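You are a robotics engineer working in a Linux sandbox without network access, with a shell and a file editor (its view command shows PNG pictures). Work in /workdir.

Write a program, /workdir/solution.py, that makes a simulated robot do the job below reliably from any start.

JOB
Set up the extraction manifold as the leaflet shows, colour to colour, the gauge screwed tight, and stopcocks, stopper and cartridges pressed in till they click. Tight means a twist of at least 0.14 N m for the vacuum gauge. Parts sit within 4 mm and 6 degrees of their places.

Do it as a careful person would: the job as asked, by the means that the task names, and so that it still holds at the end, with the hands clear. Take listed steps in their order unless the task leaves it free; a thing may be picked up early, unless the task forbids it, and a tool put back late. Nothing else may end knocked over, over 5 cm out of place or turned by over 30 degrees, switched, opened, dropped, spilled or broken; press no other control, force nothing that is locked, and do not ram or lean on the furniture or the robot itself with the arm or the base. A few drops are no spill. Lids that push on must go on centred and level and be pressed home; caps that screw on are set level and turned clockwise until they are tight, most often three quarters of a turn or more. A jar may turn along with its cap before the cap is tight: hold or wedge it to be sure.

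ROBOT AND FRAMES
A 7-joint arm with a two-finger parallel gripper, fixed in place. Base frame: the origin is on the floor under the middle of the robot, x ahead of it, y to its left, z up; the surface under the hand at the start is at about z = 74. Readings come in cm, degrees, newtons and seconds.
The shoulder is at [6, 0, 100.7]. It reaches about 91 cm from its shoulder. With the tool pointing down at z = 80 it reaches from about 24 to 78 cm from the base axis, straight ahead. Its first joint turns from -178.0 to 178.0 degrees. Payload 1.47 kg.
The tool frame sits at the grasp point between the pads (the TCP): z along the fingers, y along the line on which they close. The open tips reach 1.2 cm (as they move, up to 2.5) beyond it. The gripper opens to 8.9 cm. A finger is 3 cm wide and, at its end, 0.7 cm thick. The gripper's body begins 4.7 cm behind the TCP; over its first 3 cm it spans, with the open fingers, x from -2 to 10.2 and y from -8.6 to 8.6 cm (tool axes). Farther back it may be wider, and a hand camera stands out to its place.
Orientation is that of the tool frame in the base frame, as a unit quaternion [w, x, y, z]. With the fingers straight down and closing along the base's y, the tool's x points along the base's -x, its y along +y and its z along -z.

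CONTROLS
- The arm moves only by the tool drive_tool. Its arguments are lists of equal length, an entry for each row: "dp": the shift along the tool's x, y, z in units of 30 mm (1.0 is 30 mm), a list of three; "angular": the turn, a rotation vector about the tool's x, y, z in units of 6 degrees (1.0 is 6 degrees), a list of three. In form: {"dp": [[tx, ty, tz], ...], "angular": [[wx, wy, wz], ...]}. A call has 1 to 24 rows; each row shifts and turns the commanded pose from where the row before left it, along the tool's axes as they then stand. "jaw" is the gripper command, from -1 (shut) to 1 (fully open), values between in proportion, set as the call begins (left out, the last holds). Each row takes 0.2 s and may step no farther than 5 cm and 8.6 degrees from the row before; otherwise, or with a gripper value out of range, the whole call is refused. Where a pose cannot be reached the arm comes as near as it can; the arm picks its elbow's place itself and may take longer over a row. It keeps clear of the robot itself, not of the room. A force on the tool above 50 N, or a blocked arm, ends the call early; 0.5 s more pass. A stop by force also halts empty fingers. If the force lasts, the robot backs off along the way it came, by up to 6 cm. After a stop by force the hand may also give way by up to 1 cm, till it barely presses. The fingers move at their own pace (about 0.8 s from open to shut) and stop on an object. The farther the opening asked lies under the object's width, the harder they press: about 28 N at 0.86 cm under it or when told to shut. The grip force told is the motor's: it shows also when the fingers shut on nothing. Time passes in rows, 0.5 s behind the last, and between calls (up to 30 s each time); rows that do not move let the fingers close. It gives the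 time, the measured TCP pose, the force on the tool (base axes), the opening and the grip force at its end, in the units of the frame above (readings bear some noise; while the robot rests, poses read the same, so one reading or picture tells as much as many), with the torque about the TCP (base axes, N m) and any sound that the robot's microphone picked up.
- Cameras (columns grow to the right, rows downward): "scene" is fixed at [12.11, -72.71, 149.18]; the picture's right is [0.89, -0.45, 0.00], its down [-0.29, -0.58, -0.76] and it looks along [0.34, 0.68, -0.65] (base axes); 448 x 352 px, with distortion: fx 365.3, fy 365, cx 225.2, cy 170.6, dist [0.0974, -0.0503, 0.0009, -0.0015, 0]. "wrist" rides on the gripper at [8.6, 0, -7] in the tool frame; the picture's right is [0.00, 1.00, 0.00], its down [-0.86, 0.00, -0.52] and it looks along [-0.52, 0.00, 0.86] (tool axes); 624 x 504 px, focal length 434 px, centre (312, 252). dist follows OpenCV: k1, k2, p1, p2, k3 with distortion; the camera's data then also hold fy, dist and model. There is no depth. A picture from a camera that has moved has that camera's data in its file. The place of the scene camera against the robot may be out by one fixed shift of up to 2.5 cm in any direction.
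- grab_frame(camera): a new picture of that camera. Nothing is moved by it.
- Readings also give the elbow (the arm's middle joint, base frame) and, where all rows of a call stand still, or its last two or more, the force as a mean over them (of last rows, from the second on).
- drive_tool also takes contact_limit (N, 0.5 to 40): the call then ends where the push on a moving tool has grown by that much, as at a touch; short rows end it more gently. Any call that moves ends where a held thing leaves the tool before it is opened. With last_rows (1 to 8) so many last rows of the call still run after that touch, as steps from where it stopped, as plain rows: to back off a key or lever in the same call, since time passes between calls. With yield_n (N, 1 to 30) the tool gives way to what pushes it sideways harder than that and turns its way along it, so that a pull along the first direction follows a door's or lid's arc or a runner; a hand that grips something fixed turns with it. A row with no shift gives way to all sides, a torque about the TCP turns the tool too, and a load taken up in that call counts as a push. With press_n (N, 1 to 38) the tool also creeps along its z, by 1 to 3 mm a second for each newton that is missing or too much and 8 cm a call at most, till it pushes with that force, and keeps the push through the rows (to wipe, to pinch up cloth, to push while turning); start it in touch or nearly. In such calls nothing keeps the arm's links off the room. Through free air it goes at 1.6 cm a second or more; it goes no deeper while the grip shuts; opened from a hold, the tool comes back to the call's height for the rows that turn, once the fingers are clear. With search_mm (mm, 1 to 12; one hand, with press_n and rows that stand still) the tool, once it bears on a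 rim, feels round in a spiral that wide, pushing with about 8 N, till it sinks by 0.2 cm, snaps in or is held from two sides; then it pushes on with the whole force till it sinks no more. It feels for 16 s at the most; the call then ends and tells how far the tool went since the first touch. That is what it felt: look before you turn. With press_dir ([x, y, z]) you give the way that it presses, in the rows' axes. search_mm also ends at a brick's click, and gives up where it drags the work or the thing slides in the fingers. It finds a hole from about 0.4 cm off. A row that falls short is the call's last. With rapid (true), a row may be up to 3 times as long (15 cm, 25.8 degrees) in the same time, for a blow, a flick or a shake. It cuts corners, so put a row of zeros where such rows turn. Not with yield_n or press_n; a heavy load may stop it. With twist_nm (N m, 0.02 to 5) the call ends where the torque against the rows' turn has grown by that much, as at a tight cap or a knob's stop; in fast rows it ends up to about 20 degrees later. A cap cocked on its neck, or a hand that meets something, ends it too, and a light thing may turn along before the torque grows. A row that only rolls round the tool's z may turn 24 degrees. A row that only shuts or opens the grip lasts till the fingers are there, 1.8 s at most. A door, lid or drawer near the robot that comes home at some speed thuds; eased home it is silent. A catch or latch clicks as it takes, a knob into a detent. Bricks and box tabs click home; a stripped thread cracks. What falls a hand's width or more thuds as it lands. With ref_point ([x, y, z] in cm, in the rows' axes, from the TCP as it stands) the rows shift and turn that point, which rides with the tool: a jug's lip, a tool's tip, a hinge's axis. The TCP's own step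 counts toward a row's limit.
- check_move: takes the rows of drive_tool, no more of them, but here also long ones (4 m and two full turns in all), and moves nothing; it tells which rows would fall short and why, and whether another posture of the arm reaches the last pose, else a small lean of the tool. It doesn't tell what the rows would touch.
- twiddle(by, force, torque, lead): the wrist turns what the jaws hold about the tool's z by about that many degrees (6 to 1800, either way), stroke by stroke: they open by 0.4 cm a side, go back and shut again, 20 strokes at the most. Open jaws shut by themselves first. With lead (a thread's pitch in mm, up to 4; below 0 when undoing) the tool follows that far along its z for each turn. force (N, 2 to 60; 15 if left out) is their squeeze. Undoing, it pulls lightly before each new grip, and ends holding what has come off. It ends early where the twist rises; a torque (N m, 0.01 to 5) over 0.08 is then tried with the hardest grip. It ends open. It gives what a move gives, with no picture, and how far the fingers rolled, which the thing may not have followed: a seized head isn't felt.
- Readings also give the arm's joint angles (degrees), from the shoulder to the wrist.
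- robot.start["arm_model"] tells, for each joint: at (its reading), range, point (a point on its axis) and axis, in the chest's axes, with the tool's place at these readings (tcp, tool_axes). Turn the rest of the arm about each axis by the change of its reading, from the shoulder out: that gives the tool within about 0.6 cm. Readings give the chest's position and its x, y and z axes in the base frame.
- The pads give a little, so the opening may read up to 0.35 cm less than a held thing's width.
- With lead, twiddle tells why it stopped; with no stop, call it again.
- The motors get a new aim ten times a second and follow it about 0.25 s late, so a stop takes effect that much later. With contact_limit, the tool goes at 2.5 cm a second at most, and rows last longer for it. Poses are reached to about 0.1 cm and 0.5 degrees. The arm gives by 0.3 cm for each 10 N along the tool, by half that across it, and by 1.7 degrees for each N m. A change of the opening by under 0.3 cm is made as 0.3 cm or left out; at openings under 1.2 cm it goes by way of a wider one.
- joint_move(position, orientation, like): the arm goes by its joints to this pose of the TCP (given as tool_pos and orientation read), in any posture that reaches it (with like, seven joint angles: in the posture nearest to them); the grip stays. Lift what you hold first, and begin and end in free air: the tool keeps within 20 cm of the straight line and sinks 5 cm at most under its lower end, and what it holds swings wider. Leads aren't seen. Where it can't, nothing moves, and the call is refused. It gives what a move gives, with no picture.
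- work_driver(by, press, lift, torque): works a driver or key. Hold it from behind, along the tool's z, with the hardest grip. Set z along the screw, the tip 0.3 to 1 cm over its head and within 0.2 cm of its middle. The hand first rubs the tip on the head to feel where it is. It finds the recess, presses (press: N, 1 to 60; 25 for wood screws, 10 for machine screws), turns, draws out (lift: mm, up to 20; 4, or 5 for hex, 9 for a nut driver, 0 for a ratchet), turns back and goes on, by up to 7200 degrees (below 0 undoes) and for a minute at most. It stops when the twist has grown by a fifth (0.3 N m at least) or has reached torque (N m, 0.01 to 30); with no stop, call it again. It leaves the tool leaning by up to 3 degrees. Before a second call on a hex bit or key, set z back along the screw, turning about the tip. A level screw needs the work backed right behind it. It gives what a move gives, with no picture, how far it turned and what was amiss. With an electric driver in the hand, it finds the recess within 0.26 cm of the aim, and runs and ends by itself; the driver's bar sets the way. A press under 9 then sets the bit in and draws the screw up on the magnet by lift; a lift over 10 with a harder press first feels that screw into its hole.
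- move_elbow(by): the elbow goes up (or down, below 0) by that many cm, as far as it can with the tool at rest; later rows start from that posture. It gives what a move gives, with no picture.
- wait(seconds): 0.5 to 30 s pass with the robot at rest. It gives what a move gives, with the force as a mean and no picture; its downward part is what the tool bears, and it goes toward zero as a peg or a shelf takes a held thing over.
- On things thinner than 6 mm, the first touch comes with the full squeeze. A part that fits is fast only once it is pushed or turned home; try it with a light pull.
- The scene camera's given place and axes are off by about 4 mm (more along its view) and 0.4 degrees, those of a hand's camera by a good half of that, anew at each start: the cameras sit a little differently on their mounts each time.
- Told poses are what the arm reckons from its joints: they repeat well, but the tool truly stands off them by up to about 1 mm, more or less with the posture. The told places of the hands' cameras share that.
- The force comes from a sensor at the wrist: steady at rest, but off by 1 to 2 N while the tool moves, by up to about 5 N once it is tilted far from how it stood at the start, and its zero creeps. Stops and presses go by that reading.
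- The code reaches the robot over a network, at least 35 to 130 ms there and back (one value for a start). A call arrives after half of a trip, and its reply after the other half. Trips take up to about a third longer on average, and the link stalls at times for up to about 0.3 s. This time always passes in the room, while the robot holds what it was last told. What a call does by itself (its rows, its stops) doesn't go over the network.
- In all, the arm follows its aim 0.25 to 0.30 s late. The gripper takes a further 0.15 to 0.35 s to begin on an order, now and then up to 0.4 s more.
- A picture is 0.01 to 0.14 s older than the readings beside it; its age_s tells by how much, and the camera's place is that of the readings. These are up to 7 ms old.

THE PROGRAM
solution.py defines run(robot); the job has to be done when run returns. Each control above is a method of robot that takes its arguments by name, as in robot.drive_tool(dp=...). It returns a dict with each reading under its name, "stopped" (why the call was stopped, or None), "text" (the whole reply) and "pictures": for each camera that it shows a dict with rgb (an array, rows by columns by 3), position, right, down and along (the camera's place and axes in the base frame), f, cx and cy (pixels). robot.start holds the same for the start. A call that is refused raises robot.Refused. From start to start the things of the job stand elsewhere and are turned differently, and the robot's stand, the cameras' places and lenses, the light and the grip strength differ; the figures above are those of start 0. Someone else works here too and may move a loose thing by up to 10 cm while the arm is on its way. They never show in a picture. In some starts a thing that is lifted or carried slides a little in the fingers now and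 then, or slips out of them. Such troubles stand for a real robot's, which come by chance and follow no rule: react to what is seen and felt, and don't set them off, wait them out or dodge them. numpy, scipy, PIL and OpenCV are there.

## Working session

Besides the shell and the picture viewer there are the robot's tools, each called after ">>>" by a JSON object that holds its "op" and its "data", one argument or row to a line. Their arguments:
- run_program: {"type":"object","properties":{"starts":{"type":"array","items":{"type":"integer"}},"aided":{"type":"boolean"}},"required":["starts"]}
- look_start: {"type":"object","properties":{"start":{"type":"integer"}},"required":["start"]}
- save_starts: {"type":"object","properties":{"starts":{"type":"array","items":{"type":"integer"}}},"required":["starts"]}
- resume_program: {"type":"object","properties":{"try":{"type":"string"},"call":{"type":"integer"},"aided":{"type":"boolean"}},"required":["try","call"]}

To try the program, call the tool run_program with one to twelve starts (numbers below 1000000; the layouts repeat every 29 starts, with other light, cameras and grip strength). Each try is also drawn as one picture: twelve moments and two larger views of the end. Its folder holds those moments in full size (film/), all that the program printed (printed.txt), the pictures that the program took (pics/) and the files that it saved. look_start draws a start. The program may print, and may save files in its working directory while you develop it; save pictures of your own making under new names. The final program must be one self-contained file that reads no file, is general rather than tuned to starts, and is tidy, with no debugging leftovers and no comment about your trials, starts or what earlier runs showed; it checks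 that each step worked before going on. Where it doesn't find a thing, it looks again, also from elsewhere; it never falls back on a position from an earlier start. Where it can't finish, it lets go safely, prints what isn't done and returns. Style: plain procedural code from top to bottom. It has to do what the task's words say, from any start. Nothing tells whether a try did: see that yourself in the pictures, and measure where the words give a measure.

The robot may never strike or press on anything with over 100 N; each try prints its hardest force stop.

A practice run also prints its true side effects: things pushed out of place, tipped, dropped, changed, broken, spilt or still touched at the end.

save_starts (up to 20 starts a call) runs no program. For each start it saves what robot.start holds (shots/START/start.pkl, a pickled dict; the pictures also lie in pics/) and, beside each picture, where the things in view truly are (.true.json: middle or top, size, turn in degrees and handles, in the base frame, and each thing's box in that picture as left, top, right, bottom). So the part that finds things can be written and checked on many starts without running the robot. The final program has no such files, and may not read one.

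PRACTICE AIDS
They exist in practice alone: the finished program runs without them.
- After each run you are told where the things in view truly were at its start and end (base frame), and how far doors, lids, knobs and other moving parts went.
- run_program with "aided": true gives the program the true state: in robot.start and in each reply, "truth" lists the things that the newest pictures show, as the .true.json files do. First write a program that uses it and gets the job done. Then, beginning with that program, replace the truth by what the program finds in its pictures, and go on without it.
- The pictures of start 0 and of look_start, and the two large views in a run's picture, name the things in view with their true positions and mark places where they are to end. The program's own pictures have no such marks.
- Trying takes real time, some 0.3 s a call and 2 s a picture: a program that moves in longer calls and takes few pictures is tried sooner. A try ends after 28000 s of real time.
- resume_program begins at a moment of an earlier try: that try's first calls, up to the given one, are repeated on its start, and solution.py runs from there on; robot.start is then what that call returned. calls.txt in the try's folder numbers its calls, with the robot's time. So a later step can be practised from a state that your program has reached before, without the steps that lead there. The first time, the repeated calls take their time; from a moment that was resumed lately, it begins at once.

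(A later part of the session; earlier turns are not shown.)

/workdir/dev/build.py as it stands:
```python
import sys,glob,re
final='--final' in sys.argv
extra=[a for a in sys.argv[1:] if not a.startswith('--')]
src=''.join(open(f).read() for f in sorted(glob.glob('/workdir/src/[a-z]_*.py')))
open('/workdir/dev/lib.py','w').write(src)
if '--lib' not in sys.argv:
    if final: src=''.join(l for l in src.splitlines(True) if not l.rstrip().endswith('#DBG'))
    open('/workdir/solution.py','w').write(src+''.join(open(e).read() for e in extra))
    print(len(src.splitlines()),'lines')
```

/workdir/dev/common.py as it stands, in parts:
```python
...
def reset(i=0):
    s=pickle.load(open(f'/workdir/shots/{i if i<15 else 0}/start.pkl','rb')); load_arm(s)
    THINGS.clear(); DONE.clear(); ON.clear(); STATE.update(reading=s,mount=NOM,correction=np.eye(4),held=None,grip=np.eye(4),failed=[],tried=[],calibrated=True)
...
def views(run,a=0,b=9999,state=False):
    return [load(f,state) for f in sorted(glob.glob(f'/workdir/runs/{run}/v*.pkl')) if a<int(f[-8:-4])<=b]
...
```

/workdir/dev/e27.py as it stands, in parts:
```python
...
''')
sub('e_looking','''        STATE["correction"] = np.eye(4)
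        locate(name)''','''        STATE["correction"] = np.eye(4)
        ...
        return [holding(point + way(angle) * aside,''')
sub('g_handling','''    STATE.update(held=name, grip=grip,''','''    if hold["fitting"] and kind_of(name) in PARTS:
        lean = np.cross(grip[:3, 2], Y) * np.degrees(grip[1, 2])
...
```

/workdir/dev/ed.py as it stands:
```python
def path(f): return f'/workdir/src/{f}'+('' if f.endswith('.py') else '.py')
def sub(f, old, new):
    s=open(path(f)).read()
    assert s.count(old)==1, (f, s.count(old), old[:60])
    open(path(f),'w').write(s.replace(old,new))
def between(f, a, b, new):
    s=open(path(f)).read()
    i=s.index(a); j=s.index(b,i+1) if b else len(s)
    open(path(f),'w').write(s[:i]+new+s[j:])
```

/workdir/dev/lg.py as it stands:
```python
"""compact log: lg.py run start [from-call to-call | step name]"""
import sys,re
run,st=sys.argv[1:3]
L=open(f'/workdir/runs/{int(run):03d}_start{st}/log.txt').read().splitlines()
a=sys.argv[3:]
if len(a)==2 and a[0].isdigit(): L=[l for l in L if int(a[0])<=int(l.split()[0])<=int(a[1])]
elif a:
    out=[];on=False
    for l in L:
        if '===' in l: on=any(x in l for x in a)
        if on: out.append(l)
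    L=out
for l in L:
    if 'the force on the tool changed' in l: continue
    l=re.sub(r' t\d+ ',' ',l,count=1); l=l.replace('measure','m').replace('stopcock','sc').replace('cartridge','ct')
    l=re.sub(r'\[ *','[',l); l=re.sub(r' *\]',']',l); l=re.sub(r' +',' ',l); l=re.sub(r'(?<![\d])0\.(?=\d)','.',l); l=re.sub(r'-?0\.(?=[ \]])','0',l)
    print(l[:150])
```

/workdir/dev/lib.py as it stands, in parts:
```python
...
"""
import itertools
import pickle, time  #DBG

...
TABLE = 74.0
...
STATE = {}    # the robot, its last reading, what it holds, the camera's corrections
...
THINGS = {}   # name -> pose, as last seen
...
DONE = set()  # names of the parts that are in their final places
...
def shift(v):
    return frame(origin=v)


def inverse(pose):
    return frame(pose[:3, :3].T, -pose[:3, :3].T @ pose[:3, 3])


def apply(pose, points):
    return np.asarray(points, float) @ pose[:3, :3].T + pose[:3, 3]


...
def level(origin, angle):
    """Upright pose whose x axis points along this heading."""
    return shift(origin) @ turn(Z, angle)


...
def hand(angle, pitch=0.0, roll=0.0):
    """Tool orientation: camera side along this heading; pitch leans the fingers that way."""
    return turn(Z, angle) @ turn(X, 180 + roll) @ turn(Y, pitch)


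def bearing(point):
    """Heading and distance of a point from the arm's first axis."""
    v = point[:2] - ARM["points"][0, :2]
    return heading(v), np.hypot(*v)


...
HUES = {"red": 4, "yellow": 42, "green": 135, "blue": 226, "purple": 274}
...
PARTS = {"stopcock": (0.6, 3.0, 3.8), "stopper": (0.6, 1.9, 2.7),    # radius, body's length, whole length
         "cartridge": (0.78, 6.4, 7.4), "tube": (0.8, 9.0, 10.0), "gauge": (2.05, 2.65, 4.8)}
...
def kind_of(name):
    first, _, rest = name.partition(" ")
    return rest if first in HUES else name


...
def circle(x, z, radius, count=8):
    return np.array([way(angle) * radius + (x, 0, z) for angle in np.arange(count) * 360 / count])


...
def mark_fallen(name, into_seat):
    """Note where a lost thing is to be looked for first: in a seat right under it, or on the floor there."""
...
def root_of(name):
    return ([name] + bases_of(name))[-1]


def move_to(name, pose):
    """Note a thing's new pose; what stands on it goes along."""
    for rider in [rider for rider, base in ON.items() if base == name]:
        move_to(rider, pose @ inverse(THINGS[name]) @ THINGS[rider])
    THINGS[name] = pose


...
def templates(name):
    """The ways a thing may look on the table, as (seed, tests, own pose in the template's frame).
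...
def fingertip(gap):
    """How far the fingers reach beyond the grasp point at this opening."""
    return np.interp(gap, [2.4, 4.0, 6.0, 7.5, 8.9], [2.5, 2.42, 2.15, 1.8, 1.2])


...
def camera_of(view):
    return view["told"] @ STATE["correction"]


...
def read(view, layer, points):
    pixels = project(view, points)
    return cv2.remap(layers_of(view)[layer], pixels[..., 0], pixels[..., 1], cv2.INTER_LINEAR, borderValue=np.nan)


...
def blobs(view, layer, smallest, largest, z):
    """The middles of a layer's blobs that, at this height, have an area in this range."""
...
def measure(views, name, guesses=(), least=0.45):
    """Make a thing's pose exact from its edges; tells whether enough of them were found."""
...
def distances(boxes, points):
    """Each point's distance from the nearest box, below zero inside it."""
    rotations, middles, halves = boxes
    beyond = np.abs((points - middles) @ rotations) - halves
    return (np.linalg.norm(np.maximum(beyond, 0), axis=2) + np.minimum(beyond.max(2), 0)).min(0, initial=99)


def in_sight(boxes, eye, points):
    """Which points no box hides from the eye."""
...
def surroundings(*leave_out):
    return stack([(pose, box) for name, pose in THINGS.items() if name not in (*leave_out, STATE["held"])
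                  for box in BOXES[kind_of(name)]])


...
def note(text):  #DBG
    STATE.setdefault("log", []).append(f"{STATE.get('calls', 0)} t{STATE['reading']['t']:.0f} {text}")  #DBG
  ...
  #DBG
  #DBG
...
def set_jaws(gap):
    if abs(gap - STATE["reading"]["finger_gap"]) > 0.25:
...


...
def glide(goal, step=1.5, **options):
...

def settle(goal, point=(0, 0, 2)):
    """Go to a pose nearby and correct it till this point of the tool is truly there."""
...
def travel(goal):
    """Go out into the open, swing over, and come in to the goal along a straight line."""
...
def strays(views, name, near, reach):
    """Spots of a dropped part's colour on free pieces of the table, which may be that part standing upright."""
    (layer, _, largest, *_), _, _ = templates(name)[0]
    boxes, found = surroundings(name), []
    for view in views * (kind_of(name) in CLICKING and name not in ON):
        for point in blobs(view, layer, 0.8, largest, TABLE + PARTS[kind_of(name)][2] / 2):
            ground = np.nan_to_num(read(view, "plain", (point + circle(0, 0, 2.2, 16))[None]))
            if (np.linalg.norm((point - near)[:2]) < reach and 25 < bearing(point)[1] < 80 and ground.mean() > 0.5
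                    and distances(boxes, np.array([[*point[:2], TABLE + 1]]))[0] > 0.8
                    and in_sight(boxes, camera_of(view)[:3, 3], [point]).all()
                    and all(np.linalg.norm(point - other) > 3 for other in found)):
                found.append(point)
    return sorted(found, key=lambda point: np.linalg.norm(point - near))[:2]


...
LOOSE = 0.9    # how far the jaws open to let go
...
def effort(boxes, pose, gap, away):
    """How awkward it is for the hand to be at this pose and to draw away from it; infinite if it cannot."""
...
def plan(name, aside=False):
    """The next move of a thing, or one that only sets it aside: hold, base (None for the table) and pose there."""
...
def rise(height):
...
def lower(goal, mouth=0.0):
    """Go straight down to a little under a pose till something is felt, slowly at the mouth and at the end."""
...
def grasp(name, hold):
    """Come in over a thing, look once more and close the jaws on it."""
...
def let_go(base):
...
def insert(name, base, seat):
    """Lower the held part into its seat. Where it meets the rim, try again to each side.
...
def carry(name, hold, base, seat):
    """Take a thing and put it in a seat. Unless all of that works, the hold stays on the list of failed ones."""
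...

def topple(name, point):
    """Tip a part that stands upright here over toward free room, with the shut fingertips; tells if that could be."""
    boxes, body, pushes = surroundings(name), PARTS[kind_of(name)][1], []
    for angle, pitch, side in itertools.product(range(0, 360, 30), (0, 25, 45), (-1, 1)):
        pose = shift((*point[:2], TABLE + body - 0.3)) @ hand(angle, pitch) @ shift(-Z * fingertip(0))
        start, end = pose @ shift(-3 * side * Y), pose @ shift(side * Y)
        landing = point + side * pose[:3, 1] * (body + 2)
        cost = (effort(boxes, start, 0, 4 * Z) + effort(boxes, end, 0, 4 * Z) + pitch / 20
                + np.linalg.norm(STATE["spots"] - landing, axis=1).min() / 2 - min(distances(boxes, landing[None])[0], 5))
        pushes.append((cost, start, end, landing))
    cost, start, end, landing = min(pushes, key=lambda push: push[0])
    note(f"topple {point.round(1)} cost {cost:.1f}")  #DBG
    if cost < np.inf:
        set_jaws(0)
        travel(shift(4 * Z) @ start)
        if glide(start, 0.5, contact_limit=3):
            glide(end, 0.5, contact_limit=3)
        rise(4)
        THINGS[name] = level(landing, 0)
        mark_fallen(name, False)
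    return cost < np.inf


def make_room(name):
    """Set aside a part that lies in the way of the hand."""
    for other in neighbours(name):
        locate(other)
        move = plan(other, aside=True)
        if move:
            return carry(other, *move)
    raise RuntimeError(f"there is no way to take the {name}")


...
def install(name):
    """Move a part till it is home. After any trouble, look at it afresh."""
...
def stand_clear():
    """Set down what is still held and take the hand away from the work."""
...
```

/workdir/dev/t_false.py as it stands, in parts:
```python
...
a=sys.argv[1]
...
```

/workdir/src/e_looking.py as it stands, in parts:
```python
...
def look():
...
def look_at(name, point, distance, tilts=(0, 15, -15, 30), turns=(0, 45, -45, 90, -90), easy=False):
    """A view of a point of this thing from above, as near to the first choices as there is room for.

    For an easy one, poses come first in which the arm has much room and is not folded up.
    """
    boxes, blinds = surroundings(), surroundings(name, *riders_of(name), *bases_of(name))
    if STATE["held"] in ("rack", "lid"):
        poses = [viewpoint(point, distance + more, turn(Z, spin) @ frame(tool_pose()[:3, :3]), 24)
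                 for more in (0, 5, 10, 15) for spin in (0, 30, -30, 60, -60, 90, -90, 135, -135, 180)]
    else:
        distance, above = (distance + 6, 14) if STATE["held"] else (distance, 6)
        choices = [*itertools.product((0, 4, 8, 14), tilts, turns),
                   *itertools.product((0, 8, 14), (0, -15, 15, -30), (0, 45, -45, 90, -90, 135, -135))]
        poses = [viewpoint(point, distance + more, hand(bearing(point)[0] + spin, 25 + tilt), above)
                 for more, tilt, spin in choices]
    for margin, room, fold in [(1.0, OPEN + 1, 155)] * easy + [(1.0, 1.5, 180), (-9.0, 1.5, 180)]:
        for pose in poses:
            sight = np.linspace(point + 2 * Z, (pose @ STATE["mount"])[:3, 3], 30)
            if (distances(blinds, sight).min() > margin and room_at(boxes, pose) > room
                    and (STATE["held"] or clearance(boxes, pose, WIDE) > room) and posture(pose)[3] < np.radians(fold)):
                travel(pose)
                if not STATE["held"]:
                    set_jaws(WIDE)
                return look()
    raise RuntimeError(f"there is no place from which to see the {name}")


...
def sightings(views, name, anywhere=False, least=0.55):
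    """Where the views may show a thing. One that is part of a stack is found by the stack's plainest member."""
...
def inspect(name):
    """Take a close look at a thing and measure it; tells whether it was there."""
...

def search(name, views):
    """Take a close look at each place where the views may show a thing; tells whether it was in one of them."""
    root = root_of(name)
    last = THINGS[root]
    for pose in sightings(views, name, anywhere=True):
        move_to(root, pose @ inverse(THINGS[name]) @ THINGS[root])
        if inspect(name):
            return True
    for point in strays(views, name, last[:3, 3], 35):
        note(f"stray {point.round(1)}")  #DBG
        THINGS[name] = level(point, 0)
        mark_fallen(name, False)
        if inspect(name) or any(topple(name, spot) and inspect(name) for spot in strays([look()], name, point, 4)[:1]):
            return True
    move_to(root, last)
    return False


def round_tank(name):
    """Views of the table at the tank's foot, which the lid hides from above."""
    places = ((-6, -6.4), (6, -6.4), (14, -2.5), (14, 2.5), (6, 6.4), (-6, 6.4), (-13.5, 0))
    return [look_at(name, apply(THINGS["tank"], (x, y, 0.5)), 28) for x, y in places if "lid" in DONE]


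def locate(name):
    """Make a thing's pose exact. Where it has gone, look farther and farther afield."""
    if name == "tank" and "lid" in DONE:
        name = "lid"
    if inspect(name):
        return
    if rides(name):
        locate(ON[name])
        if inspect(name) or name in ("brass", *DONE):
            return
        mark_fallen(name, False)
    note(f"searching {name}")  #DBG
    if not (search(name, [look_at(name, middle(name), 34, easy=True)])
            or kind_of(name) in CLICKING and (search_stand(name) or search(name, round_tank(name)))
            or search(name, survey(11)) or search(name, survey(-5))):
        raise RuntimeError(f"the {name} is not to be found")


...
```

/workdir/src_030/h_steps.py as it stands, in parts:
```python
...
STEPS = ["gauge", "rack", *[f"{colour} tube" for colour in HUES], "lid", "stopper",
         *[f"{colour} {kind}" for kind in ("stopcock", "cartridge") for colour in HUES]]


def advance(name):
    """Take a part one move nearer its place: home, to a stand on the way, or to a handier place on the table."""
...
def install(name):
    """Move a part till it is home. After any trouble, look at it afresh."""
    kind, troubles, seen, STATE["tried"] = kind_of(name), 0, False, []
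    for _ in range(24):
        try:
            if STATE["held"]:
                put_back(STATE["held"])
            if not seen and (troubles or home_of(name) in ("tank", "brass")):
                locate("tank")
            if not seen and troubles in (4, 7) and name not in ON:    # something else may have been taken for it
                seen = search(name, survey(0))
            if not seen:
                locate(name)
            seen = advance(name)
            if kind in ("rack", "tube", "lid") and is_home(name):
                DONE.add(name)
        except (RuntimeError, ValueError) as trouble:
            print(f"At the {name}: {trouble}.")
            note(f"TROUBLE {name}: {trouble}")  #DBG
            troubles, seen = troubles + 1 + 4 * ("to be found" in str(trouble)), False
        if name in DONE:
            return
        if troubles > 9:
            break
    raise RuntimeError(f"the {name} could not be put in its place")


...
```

```bash
cd /workdir/dev; python t_false.py 31:121:492:560:stopper /tmp/f1.png; python t_false.py 31:123:667:724:stopper /tmp/f2.png; python -c "
import cv2,numpy as np
cv2.imwrite('/workdir/v/a.png',np.vstack([cv2.imread('/tmp/f1.png'),cv2.imread('/tmp/f2.png')]))"; grep -h -i "stopper" /workdir/runs/031_start12[13]/*.txt | grep -v "measure\|TROUBLE\|plan" | cut -c1-200| head -20; ls /workdir/runs/031_start121 | grep -v pkl
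```

```text
[array([42.30097887, 26.72987027, 75.35      ]), array([60.10707847, 35.39337392, 75.35      ])] 8
[array([45.1245068 , 12.27938379, 75.35      ]), array([66.90035989, 10.21932485, 75.35      ])] 6
392 t686 === stopper
435 t767 FORCED DROP stopper
445 t780 searching stopper
492 t850 searching stopper
713 t1150 GAVE UP stopper the stopper could not be put in its place
GAVE UP stopper the stopper could not be put in its place
Not done: stopper, red stopcock, red cartridge
390 t677 === stopper
410 t714 FORCED DROP stopper
434 t754 FORCED DROP stopper
444 t766 searching stopper
463 t800 FORCED DROP stopper
489 t842 FORCED DROP stopper
667 t1067 searching stopper
724 t1134 GAVE UP stopper the stopper could not be put in its place
GAVE UP stopper the stopper could not be put in its place
Not done: stopper, green stopcock, purple stopcock, green cartridge, purple cartridge
calls.txt
film
film.png
log.txt
pics
printed.txt
solution.py
```

View /workdir/v/a.png

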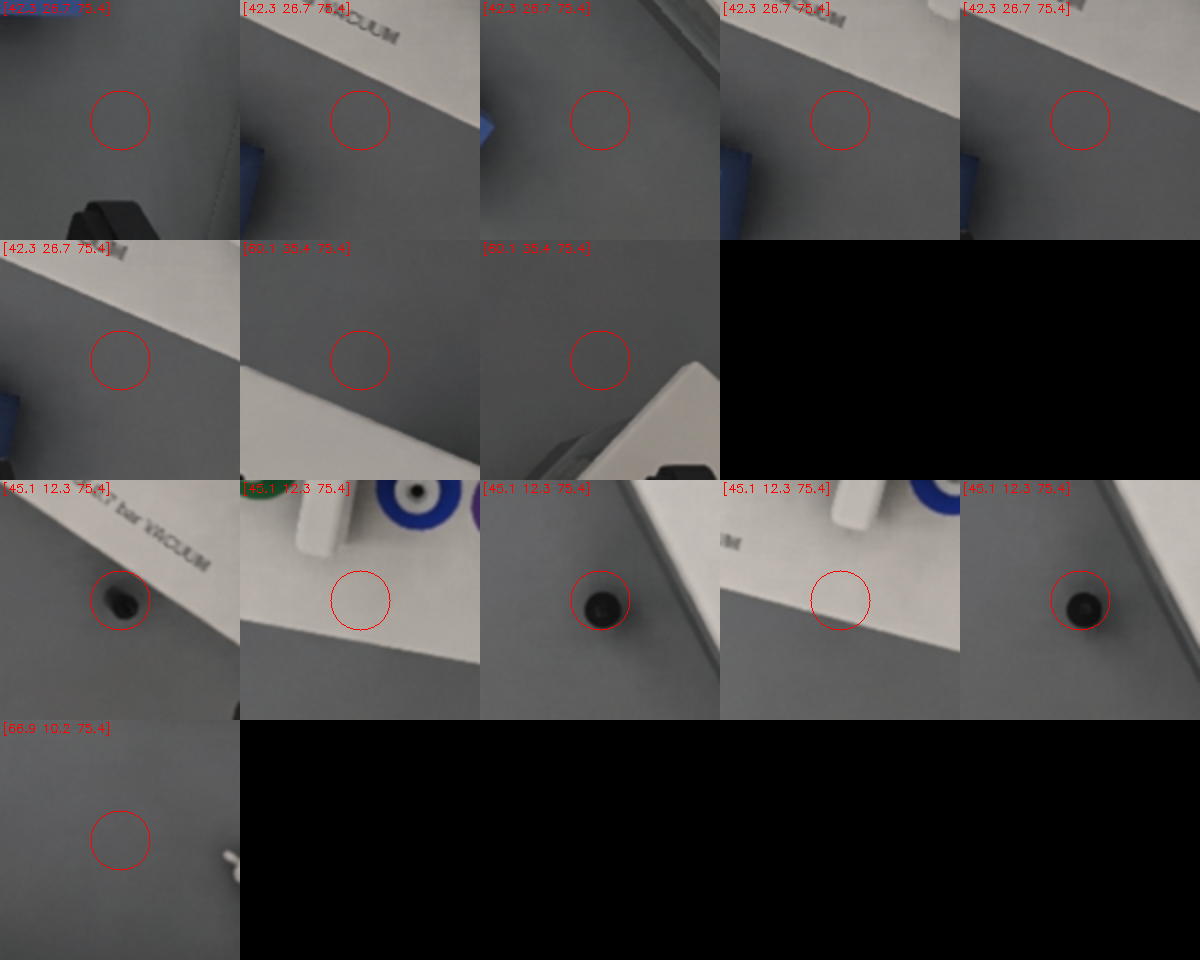

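```bash
cd /workdir; python - <<'E'
import sys; sys.path.insert(0,'dev')
from ed import *
sub('e_looking','''            ground = np.nan_to_num(read(view, "plain", (point + circle(0, 0, 2.2, 16))[None]))
            if (np.linalg.norm((point - near)[:2]) < reach and 25 < bearing(point)[1] < 80 and ground.mean() > 0.5
''','''            spot, ground = (read(view, "plain", (point + circle(0, 0, out, 16))[None]) for out in (0.4, 2.2))
            if (spot.mean() < 0.3 and np.nan_to_num(ground).mean() > 0.5
                    and np.linalg.norm((point - near)[:2]) < reach and 25 < bearing(point)[1] < 80
''')
E
cd dev; python - <<'E'
from common import *
for run,st,c0,c1 in [(31,121,492,560),(31,121,445,491),(31,121,560,713),(31,123,667,724),(31,123,489,667)]:
    reset(st); V=views(f'{run:03d}_start{st}',c0-1,c1,True)
    print(st,len(V),[p.round(1) for p in strays(V,'stopper',THINGS['tank'][:3,3],99)])
E
sed -n 1,30p /workdir/runs/031_start123/calls.txt | cut -c1-150; python lg.py 031 123 480 520 | grep -v deviates
```

```text
121 22 [array([27.5, 18.4, 75.4]), array([27.7, 15.2, 75.4])]
121 12 [array([27.5, 18.4, 75.4]), array([27. , 25.9, 75.4])]
121 41 [array([27.5, 18.3, 75.4]), array([27. , 23.7, 75.4])]
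123 18 [array([45.1, 12.3, 75.4]), array([39.8, -5.3, 75.4])]
123 46 [array([38.7, -2.2, 75.4]), array([36. , -0.7, 75.4])]
1 3.6 s joint_move
2 4.7 s wait
3 4.7 s grab_frame
4 6.8 s joint_move
5 7.9 s wait
6 7.9 s grab_frame
7 9.2 s joint_move
8 10.3 s wait
9 10.3 s grab_frame
10 12.8 s joint_move
11 13.9 s wait
12 13.9 s grab_frame
13 15.2 s joint_move
14 16.3 s wait
15 16.3 s grab_frame
16 17.6 s joint_move
17 18.7 s wait
18 18.7 s grab_frame
19 20.6 s joint_move
20 21.7 s wait
21 21.8 s grab_frame
22 23.5 s joint_move
23 24.5 s wait
24 24.6 s grab_frame
25 27.1 s joint_move
26 28.8 s joint_move
27 29.9 s wait
28 29.9 s grab_frame
29 32.0 s joint_move
30 33.1 s wait
480 m stopper .84 d[-.03 -.06 -.01] r[-.1 0 .3] at [42.46 33.47 74.59]
482 touch .17
486 gap 1.24 for 1.2
489 FORCED DROP stopper
492 TROUBLE stopper: the stopper slipped out of the fingers
496 m lid .99 d[.09 -.07 .07] r[.1 -.1 0] at [52.25 12.66 84.07]
496 m lid .99 d[0 -.01 .07] r[.1 -.1 0] at [52.25 12.66 84.07]
```

```bash
cd /workdir/dev; python t_false.py 31:121:492:560:stopper /tmp/f1.png; python t_false.py 31:123:489:667:stopper /tmp/f2.png; python -c "
import cv2,numpy as np
cv2.imwrite('/workdir/v/a.png',np.vstack([cv2.imread('/tmp/f1.png')[:480],cv2.imread('/tmp/f2.png')[:480]]))"
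```

```text
[array([27.50053799, 18.43908755, 75.35      ]), array([27.73777402, 15.20128981, 75.35      ])] 9
[array([38.71231479, -2.1752673 , 75.35      ]), array([36.04950781, -0.70652111, 75.35      ])] 20
```

View /workdir/v/a.png

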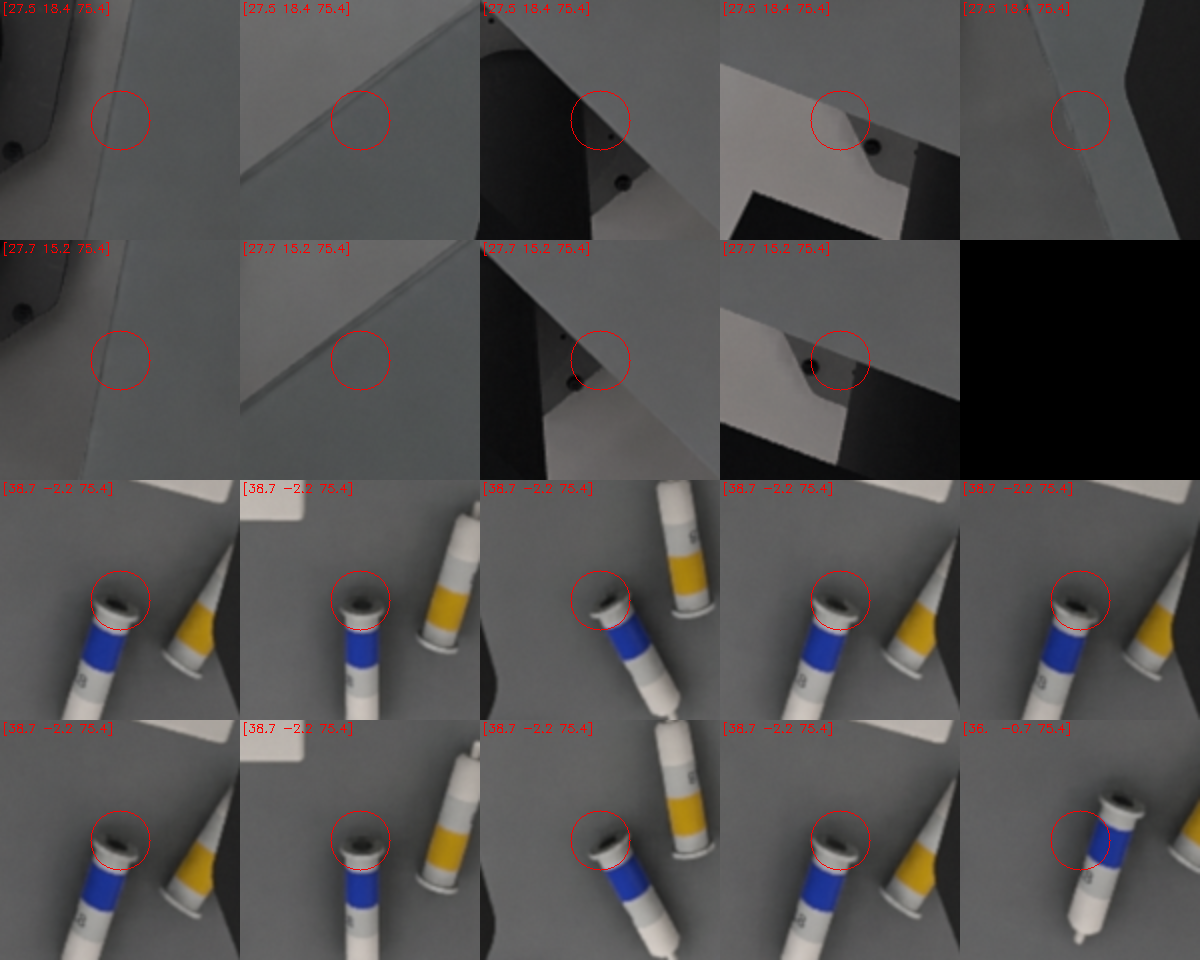

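```bash
cd /workdir/dev; python - <<'E'
from common import *
def cand(V,name):
    (layer, _, largest, *_), _, _ = templates(name)[0]
    boxes=surroundings(name); out=[]
    for view in V:
        for point in blobs(view, layer, 0.8, largest, TABLE + PARTS[kind_of(name)][2] / 2):
            if 25 < bearing(point)[1] < 80 and distances(boxes, np.array([[*point[:2], TABLE + 1]]))[0] > 0.8 and in_sight(boxes, camera_of(view)[:3, 3], [point]).all():
                s=read(view,layer,(point+circle(0,0,0.35,8))[None]); g=np.nan_to_num(read(view,'plain',(point+circle(0,0,2.2,16))[None])); p=read(view,'plain',(point+circle(0,0,0.4,8))[None])
                r=read(view,layer,(point+circle(0,0,1.6,16))[None])
                if g.mean()>0.5 and p.mean()<0.3: out.append((point[:2].round(1).tolist(),round(float(s.min()),2),round(float(g.mean()),2),round(float(np.nanmean(r>0.3)),2)))
    return out
for run,st,c0,c1 in [(31,121,492,560),(31,123,667,724),(31,123,489,667)]:
    reset(st); V=views(f'{run:03d}_start{st}',c0-1,c1,True)
    print(st,len(V))
    for c in sorted(cand(V,'stopper'),key=lambda c:-c[1])[:9]: print('  ',c)
E
```

```text
121 22
   ([26.9, 16.5], 1.2, 0.79, 0.38)
   ([21.7, 20.4], 1.02, 0.62, 0.0)
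   ([26.6, -16.3], 0.79, 0.83, 0.38)
   ([27.5, 18.4], 0.77, 0.94, 0.19)
   ([27.7, 15.2], 0.74, 0.58, 0.31)
   ([27.7, 13.4], 0.65, 0.6, 0.25)
   ([27.6, -13.4], 0.65, 0.59, 0.25)
   ([31.1, -0.5], 0.64, 0.59, 0.44)
   ([27.0, 26.1], 0.6, 0.62, 0.06)
123 18
   ([45.1, 12.0], 1.42, 1.0, 0.0)
   ([45.1, 12.3], 1.26, 0.99, 0.0)
   ([6.1, -71.3], 1.2, 0.63, 0.31)
   ([45.1, 12.0], 1.19, 1.0, 0.0)
   ([27.7, -19.6], 0.89, 0.68, 0.06)
   ([27.5, 19.0], 0.77, 0.58, 0.06)
   ([27.9, 12.1], 0.73, 0.81, 0.12)
   ([27.7, -24.8], 0.5, 0.79, 0.19)
   ([22.6, -27.7], 0.29, 0.69, 0.12)
123 46
   ([27.5, 14.2], 1.46, 0.52, 0.31)
   ([27.8, 14.8], 1.36, 0.56, 0.0)
   ([27.3, -16.3], 1.24, 0.84, 0.19)
   ([27.3, -16.3], 1.02, 0.86, 0.19)
   ([27.9, 12.1], 0.96, 0.81, 0.12)
   ([22.0, 20.6], 0.92, 0.62, 0.0)
   ([27.9, 12.1], 0.83, 0.83, 0.12)
   ([26.9, 39.8], 0.82, 0.51, 0.0)
   ([27.9, 12.1], 0.76, 0.81, 0.12)
```

```bash
cd /workdir; python - <<'E'
import sys; sys.path.insert(0,'dev')
from ed import *
sub('e_looking','''            spot, ground = (read(view, "plain", (point + circle(0, 0, out, 16))[None]) for out in (0.4, 2.2))
            if (spot.mean() < 0.3 and np.nan_to_num(ground).mean() > 0.5
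''','''            spot, ground = (np.nan_to_num(read(view, one, (point + circle(0, 0, radius, 16))[None])).clip(0, 1).mean()
                            for one, radius in ((layer, 0.35), ("plain", 2.2)))
            if (spot > 0.7 and ground > 0.7 + 0.15 * (name == "stopper")
''')
E
cd dev; python - <<'E'
from common import *
for run,st,c0,c1 in [(31,121,492,560),(31,121,445,491),(31,121,560,713),(31,123,667,724),(31,123,489,667)]:
    reset(st); V=views(f'{run:03d}_start{st}',c0-1,c1,True)
    print(st,len(V),[p.round(1) for p in strays(V,'stopper',THINGS['tank'][:3,3],99)])
E
python lg.py 031 123 660 730 | grep -v deviates | head -30;  python lg.py 031 121 430 500 | grep -v deviates | head -12
```

```text
121 22 [array([27.5, 18.4, 75.4]), array([26.8, 30.8, 75.4])]
121 12 [array([27.5, 18.4, 75.4]), array([27.5, 14.2, 75.4])]
121 41 [array([27.5, 18.3, 75.4]), array([26.2, 36.4, 75.4])]
123 18 [array([45.1, 12.3, 75.4])]
123 46 [array([27.4, 16.6, 75.4]), array([ 27.3, -16.3,  75.4])]
660 m lid .97 d[.07 -.03 .09] r[.1 -.1 0] at [52.26 12.64 84.09]
660 m lid .97 d[.02 -.03 .09] r[.1 -.1 0] at [52.26 12.64 84.09]
667 m stopper .36 d[.4 -.04 0] r[.2 0 4.6] at [26.64 -57.42 74.6]
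667 m stopper .36 d[.4 -.04 0] r[.2 0 4.6] at [26.64 -57.42 74.6]
667 searching stopper
675 m stopper .33 d[2.09 .44 0] r[0 0 -175.7] at [7.16 -59.23 74.6]
675 m stopper .00 d[0 0 0] r[0 0 0] at [6.58 -71.16 74.6]
675 m stopper .11 d[0 -.09 0] r[0 0 0] at [5.51 -76.74 76.7]
678 m stopper .33 d[1.94 .26 0] r[0 -.2 178.1] at [17.96 -32.32 74.6]
678 m stopper .26 d[2.21 .12 0] r[0 .6 -177.3] at [16.74 -30.14 74.6]
678 m stopper .00 d[0 0 0] r[0 0 0] at [20.8 -38.85 74.6]
678 m stopper .12 d[-.14 .24 0] r[0 0 0] at [19.17 -34.65 76.7]
718 m stopper .21 d[.19 -.23 0] r[0 0 -.5] at [45.93 13.09 74.6]
718 m stopper .63 d[-.01 .04 -.01] r[0 0 14.8] at [45.1 12.03 76.69]
718 TROUBLE stopper: there is no way to take the stopper
721 m lid .98 d[.09 -.05 .1] r[.1 -.1 0] at [52.25 12.64 84.1]
721 m lid .98 d[-.01 0 .1] r[.1 -.1 0] at [52.25 12.64 84.1]
724 m stopper .84 d[0 -.03 0] r[0 0 -40.4] at [45.1 11.99 76.7]
724 TROUBLE stopper: there is no way to take the stopper
724 GAVE UP stopper the stopper could not be put in its place
724 === red sc
727 m red sc .87 d[-.16 -.19 0] r[157.2 2.6 .4] at [68.42 19.32 74.6]
727 m red sc .85 d[.02 -.15 0] r[158.3 6. .4] at [68.41 19.32 74.6]
727 plan red sc -> None cost 13.6 ease 1 berth .15 hold .9 w2.1 pitch 0 head 180 seat [62.1 33.7 74.6] -61
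430 gap 1.24 for 1.2
435 FORCED DROP stopper
438 joint_move: None heard thud F[-.2, .0, -.2] at [51.83, 13.94, 99.2]
438 TROUBLE stopper: the stopper slipped out of the fingers
442 m lid .98 d[.04 .01 .01] r[0 0 0] at [52.17 22.41 83.94]
442 m stopper .05 d[.65 -.24 0] r[-.6 -.1 -16.7] at [50.22 15.16 88.54]
442 m stopper .44 d[-.21 .29 0] r[-1.2 0 5.8] at [57.4 9.9 88.54]
445 m stopper .02 d[-.01 .1 0] r[0 0 -16.3] at [49.71 14.61 88.54]
445 m stopper .02 d[-.01 .1 0] r[0 0 -16.3] at [49.71 14.61 88.54]
445 searching stopper
452 m stopper .36 d[.46 -.11 0] r[-.7 .1 13.5] at [27.08 33.52 74.6]
452 m stopper .21 d[1.75 .03 0] r[0 -.8 -170.9] at [32.67 45.96 78.52]
```

```bash
cd /workdir/dev; grep -h "TROUBLE" /workdir/runs/031_start*/log.txt | sed 's/^[0-9]* t[0-9]* //; s/red\|yellow\|green\|blue\|purple/C/g' | sort | uniq -c | sort -rn; python lg.py 031 121 445 715 | grep "TROUBLE\|search\|plan"; ls; cat low.sh
```

```text
     50 TROUBLE C stopcock: the C stopcock slipped out of the fingers
     15 TROUBLE stopper: the stopper was not where it had been
     14 TROUBLE C cartridge: the C cartridge slipped out of the fingers
     10 TROUBLE C stopcock: there is no way to take the C stopcock
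     10 TROUBLE C stopcock: the C stopcock is not to be found
      9 TROUBLE stopper: the stopper slipped out of the fingers
      7 TROUBLE C stopcock: the fingers met something beside the C stopcock
      4 TROUBLE C cartridge: the C cartridge is not to be found
      3 TROUBLE stopper: there is no way to take the stopper
      3 TROUBLE stopper: there is no place from which to see the stopper
      3 TROUBLE C stopcock: the C stopcock has turned in the fingers
      2 TROUBLE C stopcock: the C stopcock was not where it had been
      2 TROUBLE C cartridge: the fingers did not get a true hold on the C cartridge
      1 TROUBLE C stopcock: the fingers did not get a true hold on the C stopcock
      1 TROUBLE C cartridge: the C cartridge would not go into the C stopcock
      1 TROUBLE C cartridge: the C cartridge was not where it had been
445 searching stopper
452 plan stopper -> lid cost 1.6 ease 1 berth .15 hold .4 w1.2 pitch 0 head 60 seat [8.5 0 6.9] 45
461 TROUBLE stopper: the stopper was not where it had been
468 plan stopper -> lid cost 1.7 ease 1 berth .15 hold .4 w1.2 pitch 0 head 60 seat [8.5 0 6.9] 45
477 TROUBLE stopper: the stopper was not where it had been
484 plan stopper -> None cost 17.5 ease 1 berth .15 hold 1.5 w1.2 pitch 0 head 0 seat [40.9 53.8 74.6] -34
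492 searching stopper
503 TROUBLE stopper: the stopper was not where it had been
563 plan stopper -> lid cost 1.7 ease 1 berth .15 hold .4 w1.2 pitch 0 head 45 seat [8.5 0 6.9] 60
572 TROUBLE stopper: the stopper was not where it had been
579 plan stopper -> lid cost 1.7 ease 1 berth .15 hold .4 w1.2 pitch 0 head 45 seat [8.5 0 6.9] 60
588 TROUBLE stopper: the stopper was not where it had been
595 plan stopper -> lid cost 1.7 ease 1 berth .15 hold .4 w1.2 pitch 0 head 45 seat [8.5 0 6.9] 60
604 TROUBLE stopper: the stopper was not where it had been
672 plan stopper -> lid cost 1.7 ease 1 berth .15 hold .4 w1.2 pitch 0 head 45 seat [8.5 0 6.9] 60
681 TROUBLE stopper: the stopper was not where it had been
688 plan stopper -> lid cost 1.7 ease 1 berth .15 hold .4 w1.2 pitch 0 head 60 seat [8.5 0 6.9] 45
697 TROUBLE stopper: the stopper was not where it had been
704 plan stopper -> lid cost 1.6 ease 1 berth .15 hold .4 w1.2 pitch 0 head 60 seat [8.5 0 6.9] 45
713 TROUBLE stopper: the stopper was not where it had been
base0.py
build.py
cal1.py
common.py
d0.npy
dry.py
e27.py
ed.py
exp0.py
geo.py
held.py
kin0.py
lg.py
lib.py
low.sh
m1.py
m2.py
m3.py
mont.py
old.py
resume.py
stress.py
sv.py
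t_brass.py
t_cal.py
t_cand.py
t_carry.py
t_cr.py
t_cr2.py
t_crop.py
t_crop2.py
t_drop.py
t_dry.py
t_false.py
t_find.py
t_held.py
t_held2.py
t_held3.py
t_held4.py
t_held5.py
t_held6.py
t_ins.py
t_lid.py
t_low.py
t_low2.py
t_map.py
t_meas.py
t_moved.py
t_moved2.py
t_multi.py
t_off.py
t_pics.py
t_plan.py
t_re.py
t_rim.py
t_rim2.py
t_sc1.py
t_see.py
t_show.py
t_side.py
t_size.py
t_slide.py
t_spin.py
t_spin2.py
t_spin3.py
t_stands.py
t_stray.py
t_two.py
t_upto.py
t_w2.py
t_way.py
t_x.py
truth.py
python t_low.py ${1}a 30:128 30:130 30:132 30:134 30:136 30:138 > /tmp/la.txt 2>&1 &
sleep 2; python t_low.py ${1}b 30:129 30:131 30:133 30:135 30:137 30:139 > /tmp/lb.txt 2>&1; wait; cat /tmp/la.txt /tmp/lb.txt | cut -c1-250; python t_low2.py $1
```

```bash
cd /workdir; python - <<'E'
import sys; sys.path.insert(0,'dev')
from ed import *
sub('a_base','import itertools\n','import contextlib\nimport itertools\n')
sub('e_looking','''    raise RuntimeError(f"there is no place from which to see the {name}")''','''    raise LookupError(f"there is no place from which to see the {name}")''')
between('e_looking','def search(name, views):','def locate(name):','''def search(name, views):
    """Take a close look at each place where the views may show a thing; tells whether it was in one of them."""
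    root = root_of(name)
    last = THINGS[root]
    for pose in sightings(views, name, anywhere=True):
        move_to(root, pose @ inverse(THINGS[name]) @ THINGS[root])
        with contextlib.suppress(LookupError):
            if inspect(name):
                return True
    for point in strays(views, name, last[:3, 3], 35):
        note(f"stray {point.round(1)}")  #DBG
        THINGS[name] = level(point, 0)
        mark_fallen(name, False)
        with contextlib.suppress(LookupError):
            if inspect(name) or topple(name, point) and inspect(name):
                return True
    move_to(root, last)
    return False


def round_tank(name):
    """Views of the table at the tank's foot, which the closed lid hides from above."""
    places, views = [(-6, -6.4), (6, -6.4), (14, -2.5), (14, 2.5), (6, 6.4), (-6, 6.4), (-13.5, 0)], []
    for x, y in places * ("lid" in DONE):
        with contextlib.suppress(LookupError):
            views.append(look_at(name, apply(THINGS["tank"], (x, y, 0.5)), 28))
    return views


''')
between('g_handling','def topple(name, point):','def make_room','''def topple(name, near):
    """If a part stands upright near here, tip it over toward free room with the shut fingertips; tells if so."""
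    boxes, body, pushes = surroundings(name), PARTS[kind_of(name)][1], []
    for point, angle, pitch, side in itertools.product(strays([look()], name, near, 4)[:1],
                                                       range(0, 360, 30), (0, 25, 45), (-1, 1)):
        pose = shift((*point[:2], TABLE + body - 0.3)) @ hand(angle, pitch) @ shift(-Z * fingertip(0))
        start, end = pose @ shift(-3 * side * Y), pose @ shift(side * Y)
        landing = point + side * pose[:3, 1] * (body + 2)
        outlying = np.linalg.norm(STATE["spots"] - landing, axis=1).min()
        cost = effort(boxes, start, 0, 4 * Z) + effort(boxes, end, 0, 4 * Z) + pitch / 20 + outlying / 2
        pushes.append((cost - min(distances(boxes, landing[None])[0], 5), start, end, landing))
    cost, start, end, landing = min(pushes, key=lambda push: push[0], default=[np.inf] * 4)
    note(f"topple {near.round(1)} cost {cost:.1f}")  #DBG
    if cost < np.inf:
        set_jaws(0)
        travel(shift(4 * Z) @ start)
        if glide(start, 0.5, contact_limit=3):
            glide(end, 0.5, contact_limit=3)
        rise(4)
        THINGS[name] = level(landing, 0)
        mark_fallen(name, False)
    return cost < np.inf


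''')
s=open('src/h_steps.py').read()
s=s.replace('except (RuntimeError, ValueError) as trouble','except TROUBLES as trouble')
s=s.replace('''for colour in HUES]]

''','''for colour in HUES]]
TROUBLES = (RuntimeError, LookupError, ValueError)    # a step failed, a place cannot be seen, a move was refused

''',1)
open('src/h_steps.py','w').write(s)
E
cat dev/ed.py; grep -n "def locate" -B3 src/e_looking.py | head; sed -n 1,10p src/h_steps.py; grep -n "=== stopper\|=== red stopcock" runs/030_start12[89]/log.txt runs/030_start13[01]/log.txt
```

```text
def path(f): return f'/workdir/src/{f}'+('' if f.endswith('.py') else '.py')
def sub(f, old, new):
    s=open(path(f)).read()
    assert s.count(old)==1, (f, s.count(old), old[:60])
    open(path(f),'w').write(s.replace(old,new))
def between(f, a, b, new):
    s=open(path(f)).read()
    i=s.index(a); j=s.index(b,i+1) if b else len(s)
    open(path(f),'w').write(s[:i]+new+s[j:])
185-    return views
186-
187-
188:def locate(name):


# ---------------------------------------------------------------- the job

STEPS = ["gauge", "rack", *[f"{colour} tube" for colour in HUES], "lid", "stopper",
         *[f"{colour} {kind}" for kind in ("stopcock", "cartridge") for colour in HUES]]
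TROUBLES = (RuntimeError, LookupError, ValueError)    # a step failed, a place cannot be seen, a move was refused


def advance(name):
runs/030_start128/log.txt:133:368 t655 === stopper
runs/030_start128/log.txt:156:423 t751 === red stopcock
runs/030_start129/log.txt:138:367 t677 === stopper
runs/030_start129/log.txt:170:427 t783 === red stopcock
runs/030_start130/log.txt:131:367 t683 === stopper
runs/030_start130/log.txt:159:432 t800 === red stopcock
runs/030_start131/log.txt:124:370 t663 === stopper
runs/030_start131/log.txt:151:429 t764 === red stopcock
```

```bash
cd /workdir/dev; cat > /tmp/body.py <<'E'
def stand_up(name):
    STATE["tried"] = []
    for _ in range(3):
        locate(name)
        hold, base, seat = plan(name)
        if hold["fitting"]:
            break
        carry(name, hold, base, seat)
    grasp(name, hold)
    rise(3)
    measure([look()], name)
    boxes = surroundings(name)
    spots_ = sorted(STATE["spots"], key=lambda s: -min(distances(boxes, (s + Z)[None])[0], 5) + np.linalg.norm(s - THINGS[name][:3, 3]) / 30)
    best = None
    for s in spots_[:40]:
        for a in range(0, 360, 30):
            p = level(s + Z * PARTS[kind_of(name)][2], a)
            if effort(boxes, p @ inverse(STATE["grip"]), STATE["width"] + LOOSE, 5 * Z) < 3:
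                best = p
                break
        if best is not None:
            break
    goal = best @ inverse(STATE["grip"])
    travel(shift(2 * Z) @ goal)
    settle(shift(0.6 * Z) @ goal)
    lower(goal)
    let_go(None)
    look()
    print("stood", name, best[:3, 3].round(1))
    THINGS[name] = shift(8 * X) @ best
    mark_fallen(name, False)


def body():
    global on_tip
    on_tip = lambda view, name: []
    t = time.time()
    print("round", len(round_tank("stopper")), STATE["reading"]["t"])
    for name in ("stopper", "red stopcock", "red cartridge"):
        note(f"=== {name}")
        try:
            stand_up(name)
            install(name)
        except TROUBLES as trouble:
            print(name, trouble)
    stand_clear()
    print(DONE)
E
python resume.py 30 128 368 /tmp/body.py
```

```text
2080 lines
/workdir/runs/030_start128/v0368.pkl
```

>>> {"op": "resume_program", "data": {
  "try": "030_start128",
  "call": 368
}}

```text
start 128: the program ran to its end; ended at 1411 s after 454 calls; force stops 0; side effects: none; picture: runs/032_start128/film.png
truly, at the start (base frame, cm): collection rack middle [9.1, 62.6, 79.6], turned -47.0 degrees; manifold lid middle [21.6, 77.8, 77.3], turned 58.0 degrees; red collection tube middle [6.0, 47.4, 79.5], turned -48.0 degrees; yellow collection tube middle [-0.8, 55.0, 79.5], turned -48.0 degrees; green collection tube middle [8.3, 44.9, 79.5], turned -48.0 degrees; blue collection tube middle [1.5, 52.5, 79.5], turned -48.0 degrees; purple collection tube middle [3.8, 49.9, 79.5], turned -48.0 degrees; red stopcock middle [42.7, 22.7, 74.5], turned -51.0 degrees; red extraction cartridge middle [35.0, 30.7, 74.9], turned -88.0 degrees; yellow stopcock middle [39.6, 14.8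, 74.5], turned -125.0 degrees; yellow extraction cartridge middle [68.9, 3.4, 74.9], turned -69.0 degrees; green stopcock middle [40.8, 51.5, 74.5], turned -47.0 degrees; green extraction cartridge middle [77.0, 39.9, 74.9], turned -88.0 degrees; blue stopcock middle [56.3, -2.8, 74.5], turned 25.0 degrees; blue extraction cartridge middle [27.7, 23.7, 74.9], turned -43.0 degrees; purple stopcock middle [65.3, 36.3, 74.5], turned 124.0 degrees
truly, at the end (base frame, cm): collection rack middle [34.9, 45.7, 80.4], turned -45.0 degrees; manifold lid middle [35.0, 45.7, 87.3], turned -45.0 degrees; red stopcock middle [28.8, 51.5, 90.1], turned -44.0 degrees; red extraction cartridge middle [29.0, 51.5, 94.9], turned -39.0 degrees; yellow stopcock middle [39.6, 14.8, 74.5], turned -125.0 degrees; yellow extraction cartridge middle [68.9, 3.4, 74.9], turned -69.0 degrees; green extraction cartridge middle [77.0, 39.9, 74.9], turned -88.0 degrees; blue stopcock middle [56.3, -2.8, 74.5], turned 25.0 degrees; blue extraction cartridge middle [27.7, 23.7, 74.9], turned -43.0 degrees; purple stopcock middle [65.3, 36.3, 74.5], turned 124.0 degrees; purple extraction cartridge middle [56.9, 38.5, 74.9], turned -74.0 degrees; blanking stopper middle [41.0, 39.7, 89.6], turned 36.0 degrees; vacuum gauge middle [47.2, 33.4, 83.3], turned -80.0 degrees; vacuum tank middle [37.3, 43.3, 80.4], turned -45.0 degrees; collection tube stand middle [3.8, 49.9, 76.0], turned -48.0 degrees; gauge stand middle [46.3, 11.0, 74.9], turned -45.0 degrees
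round 0 656.4
stood stopper [54.   5.  76.7]
At the stopper: the stopper was not where it had been.
stood red stopcock [54.   5.  77.8]
stood red cartridge [36.  26.  81.4]
{'rack', 'red stopcock', 'purple tube', 'red tube', 'stopper', 'red cartridge', 'blue tube', 'green tube', 'yellow tube', 'gauge'}
```

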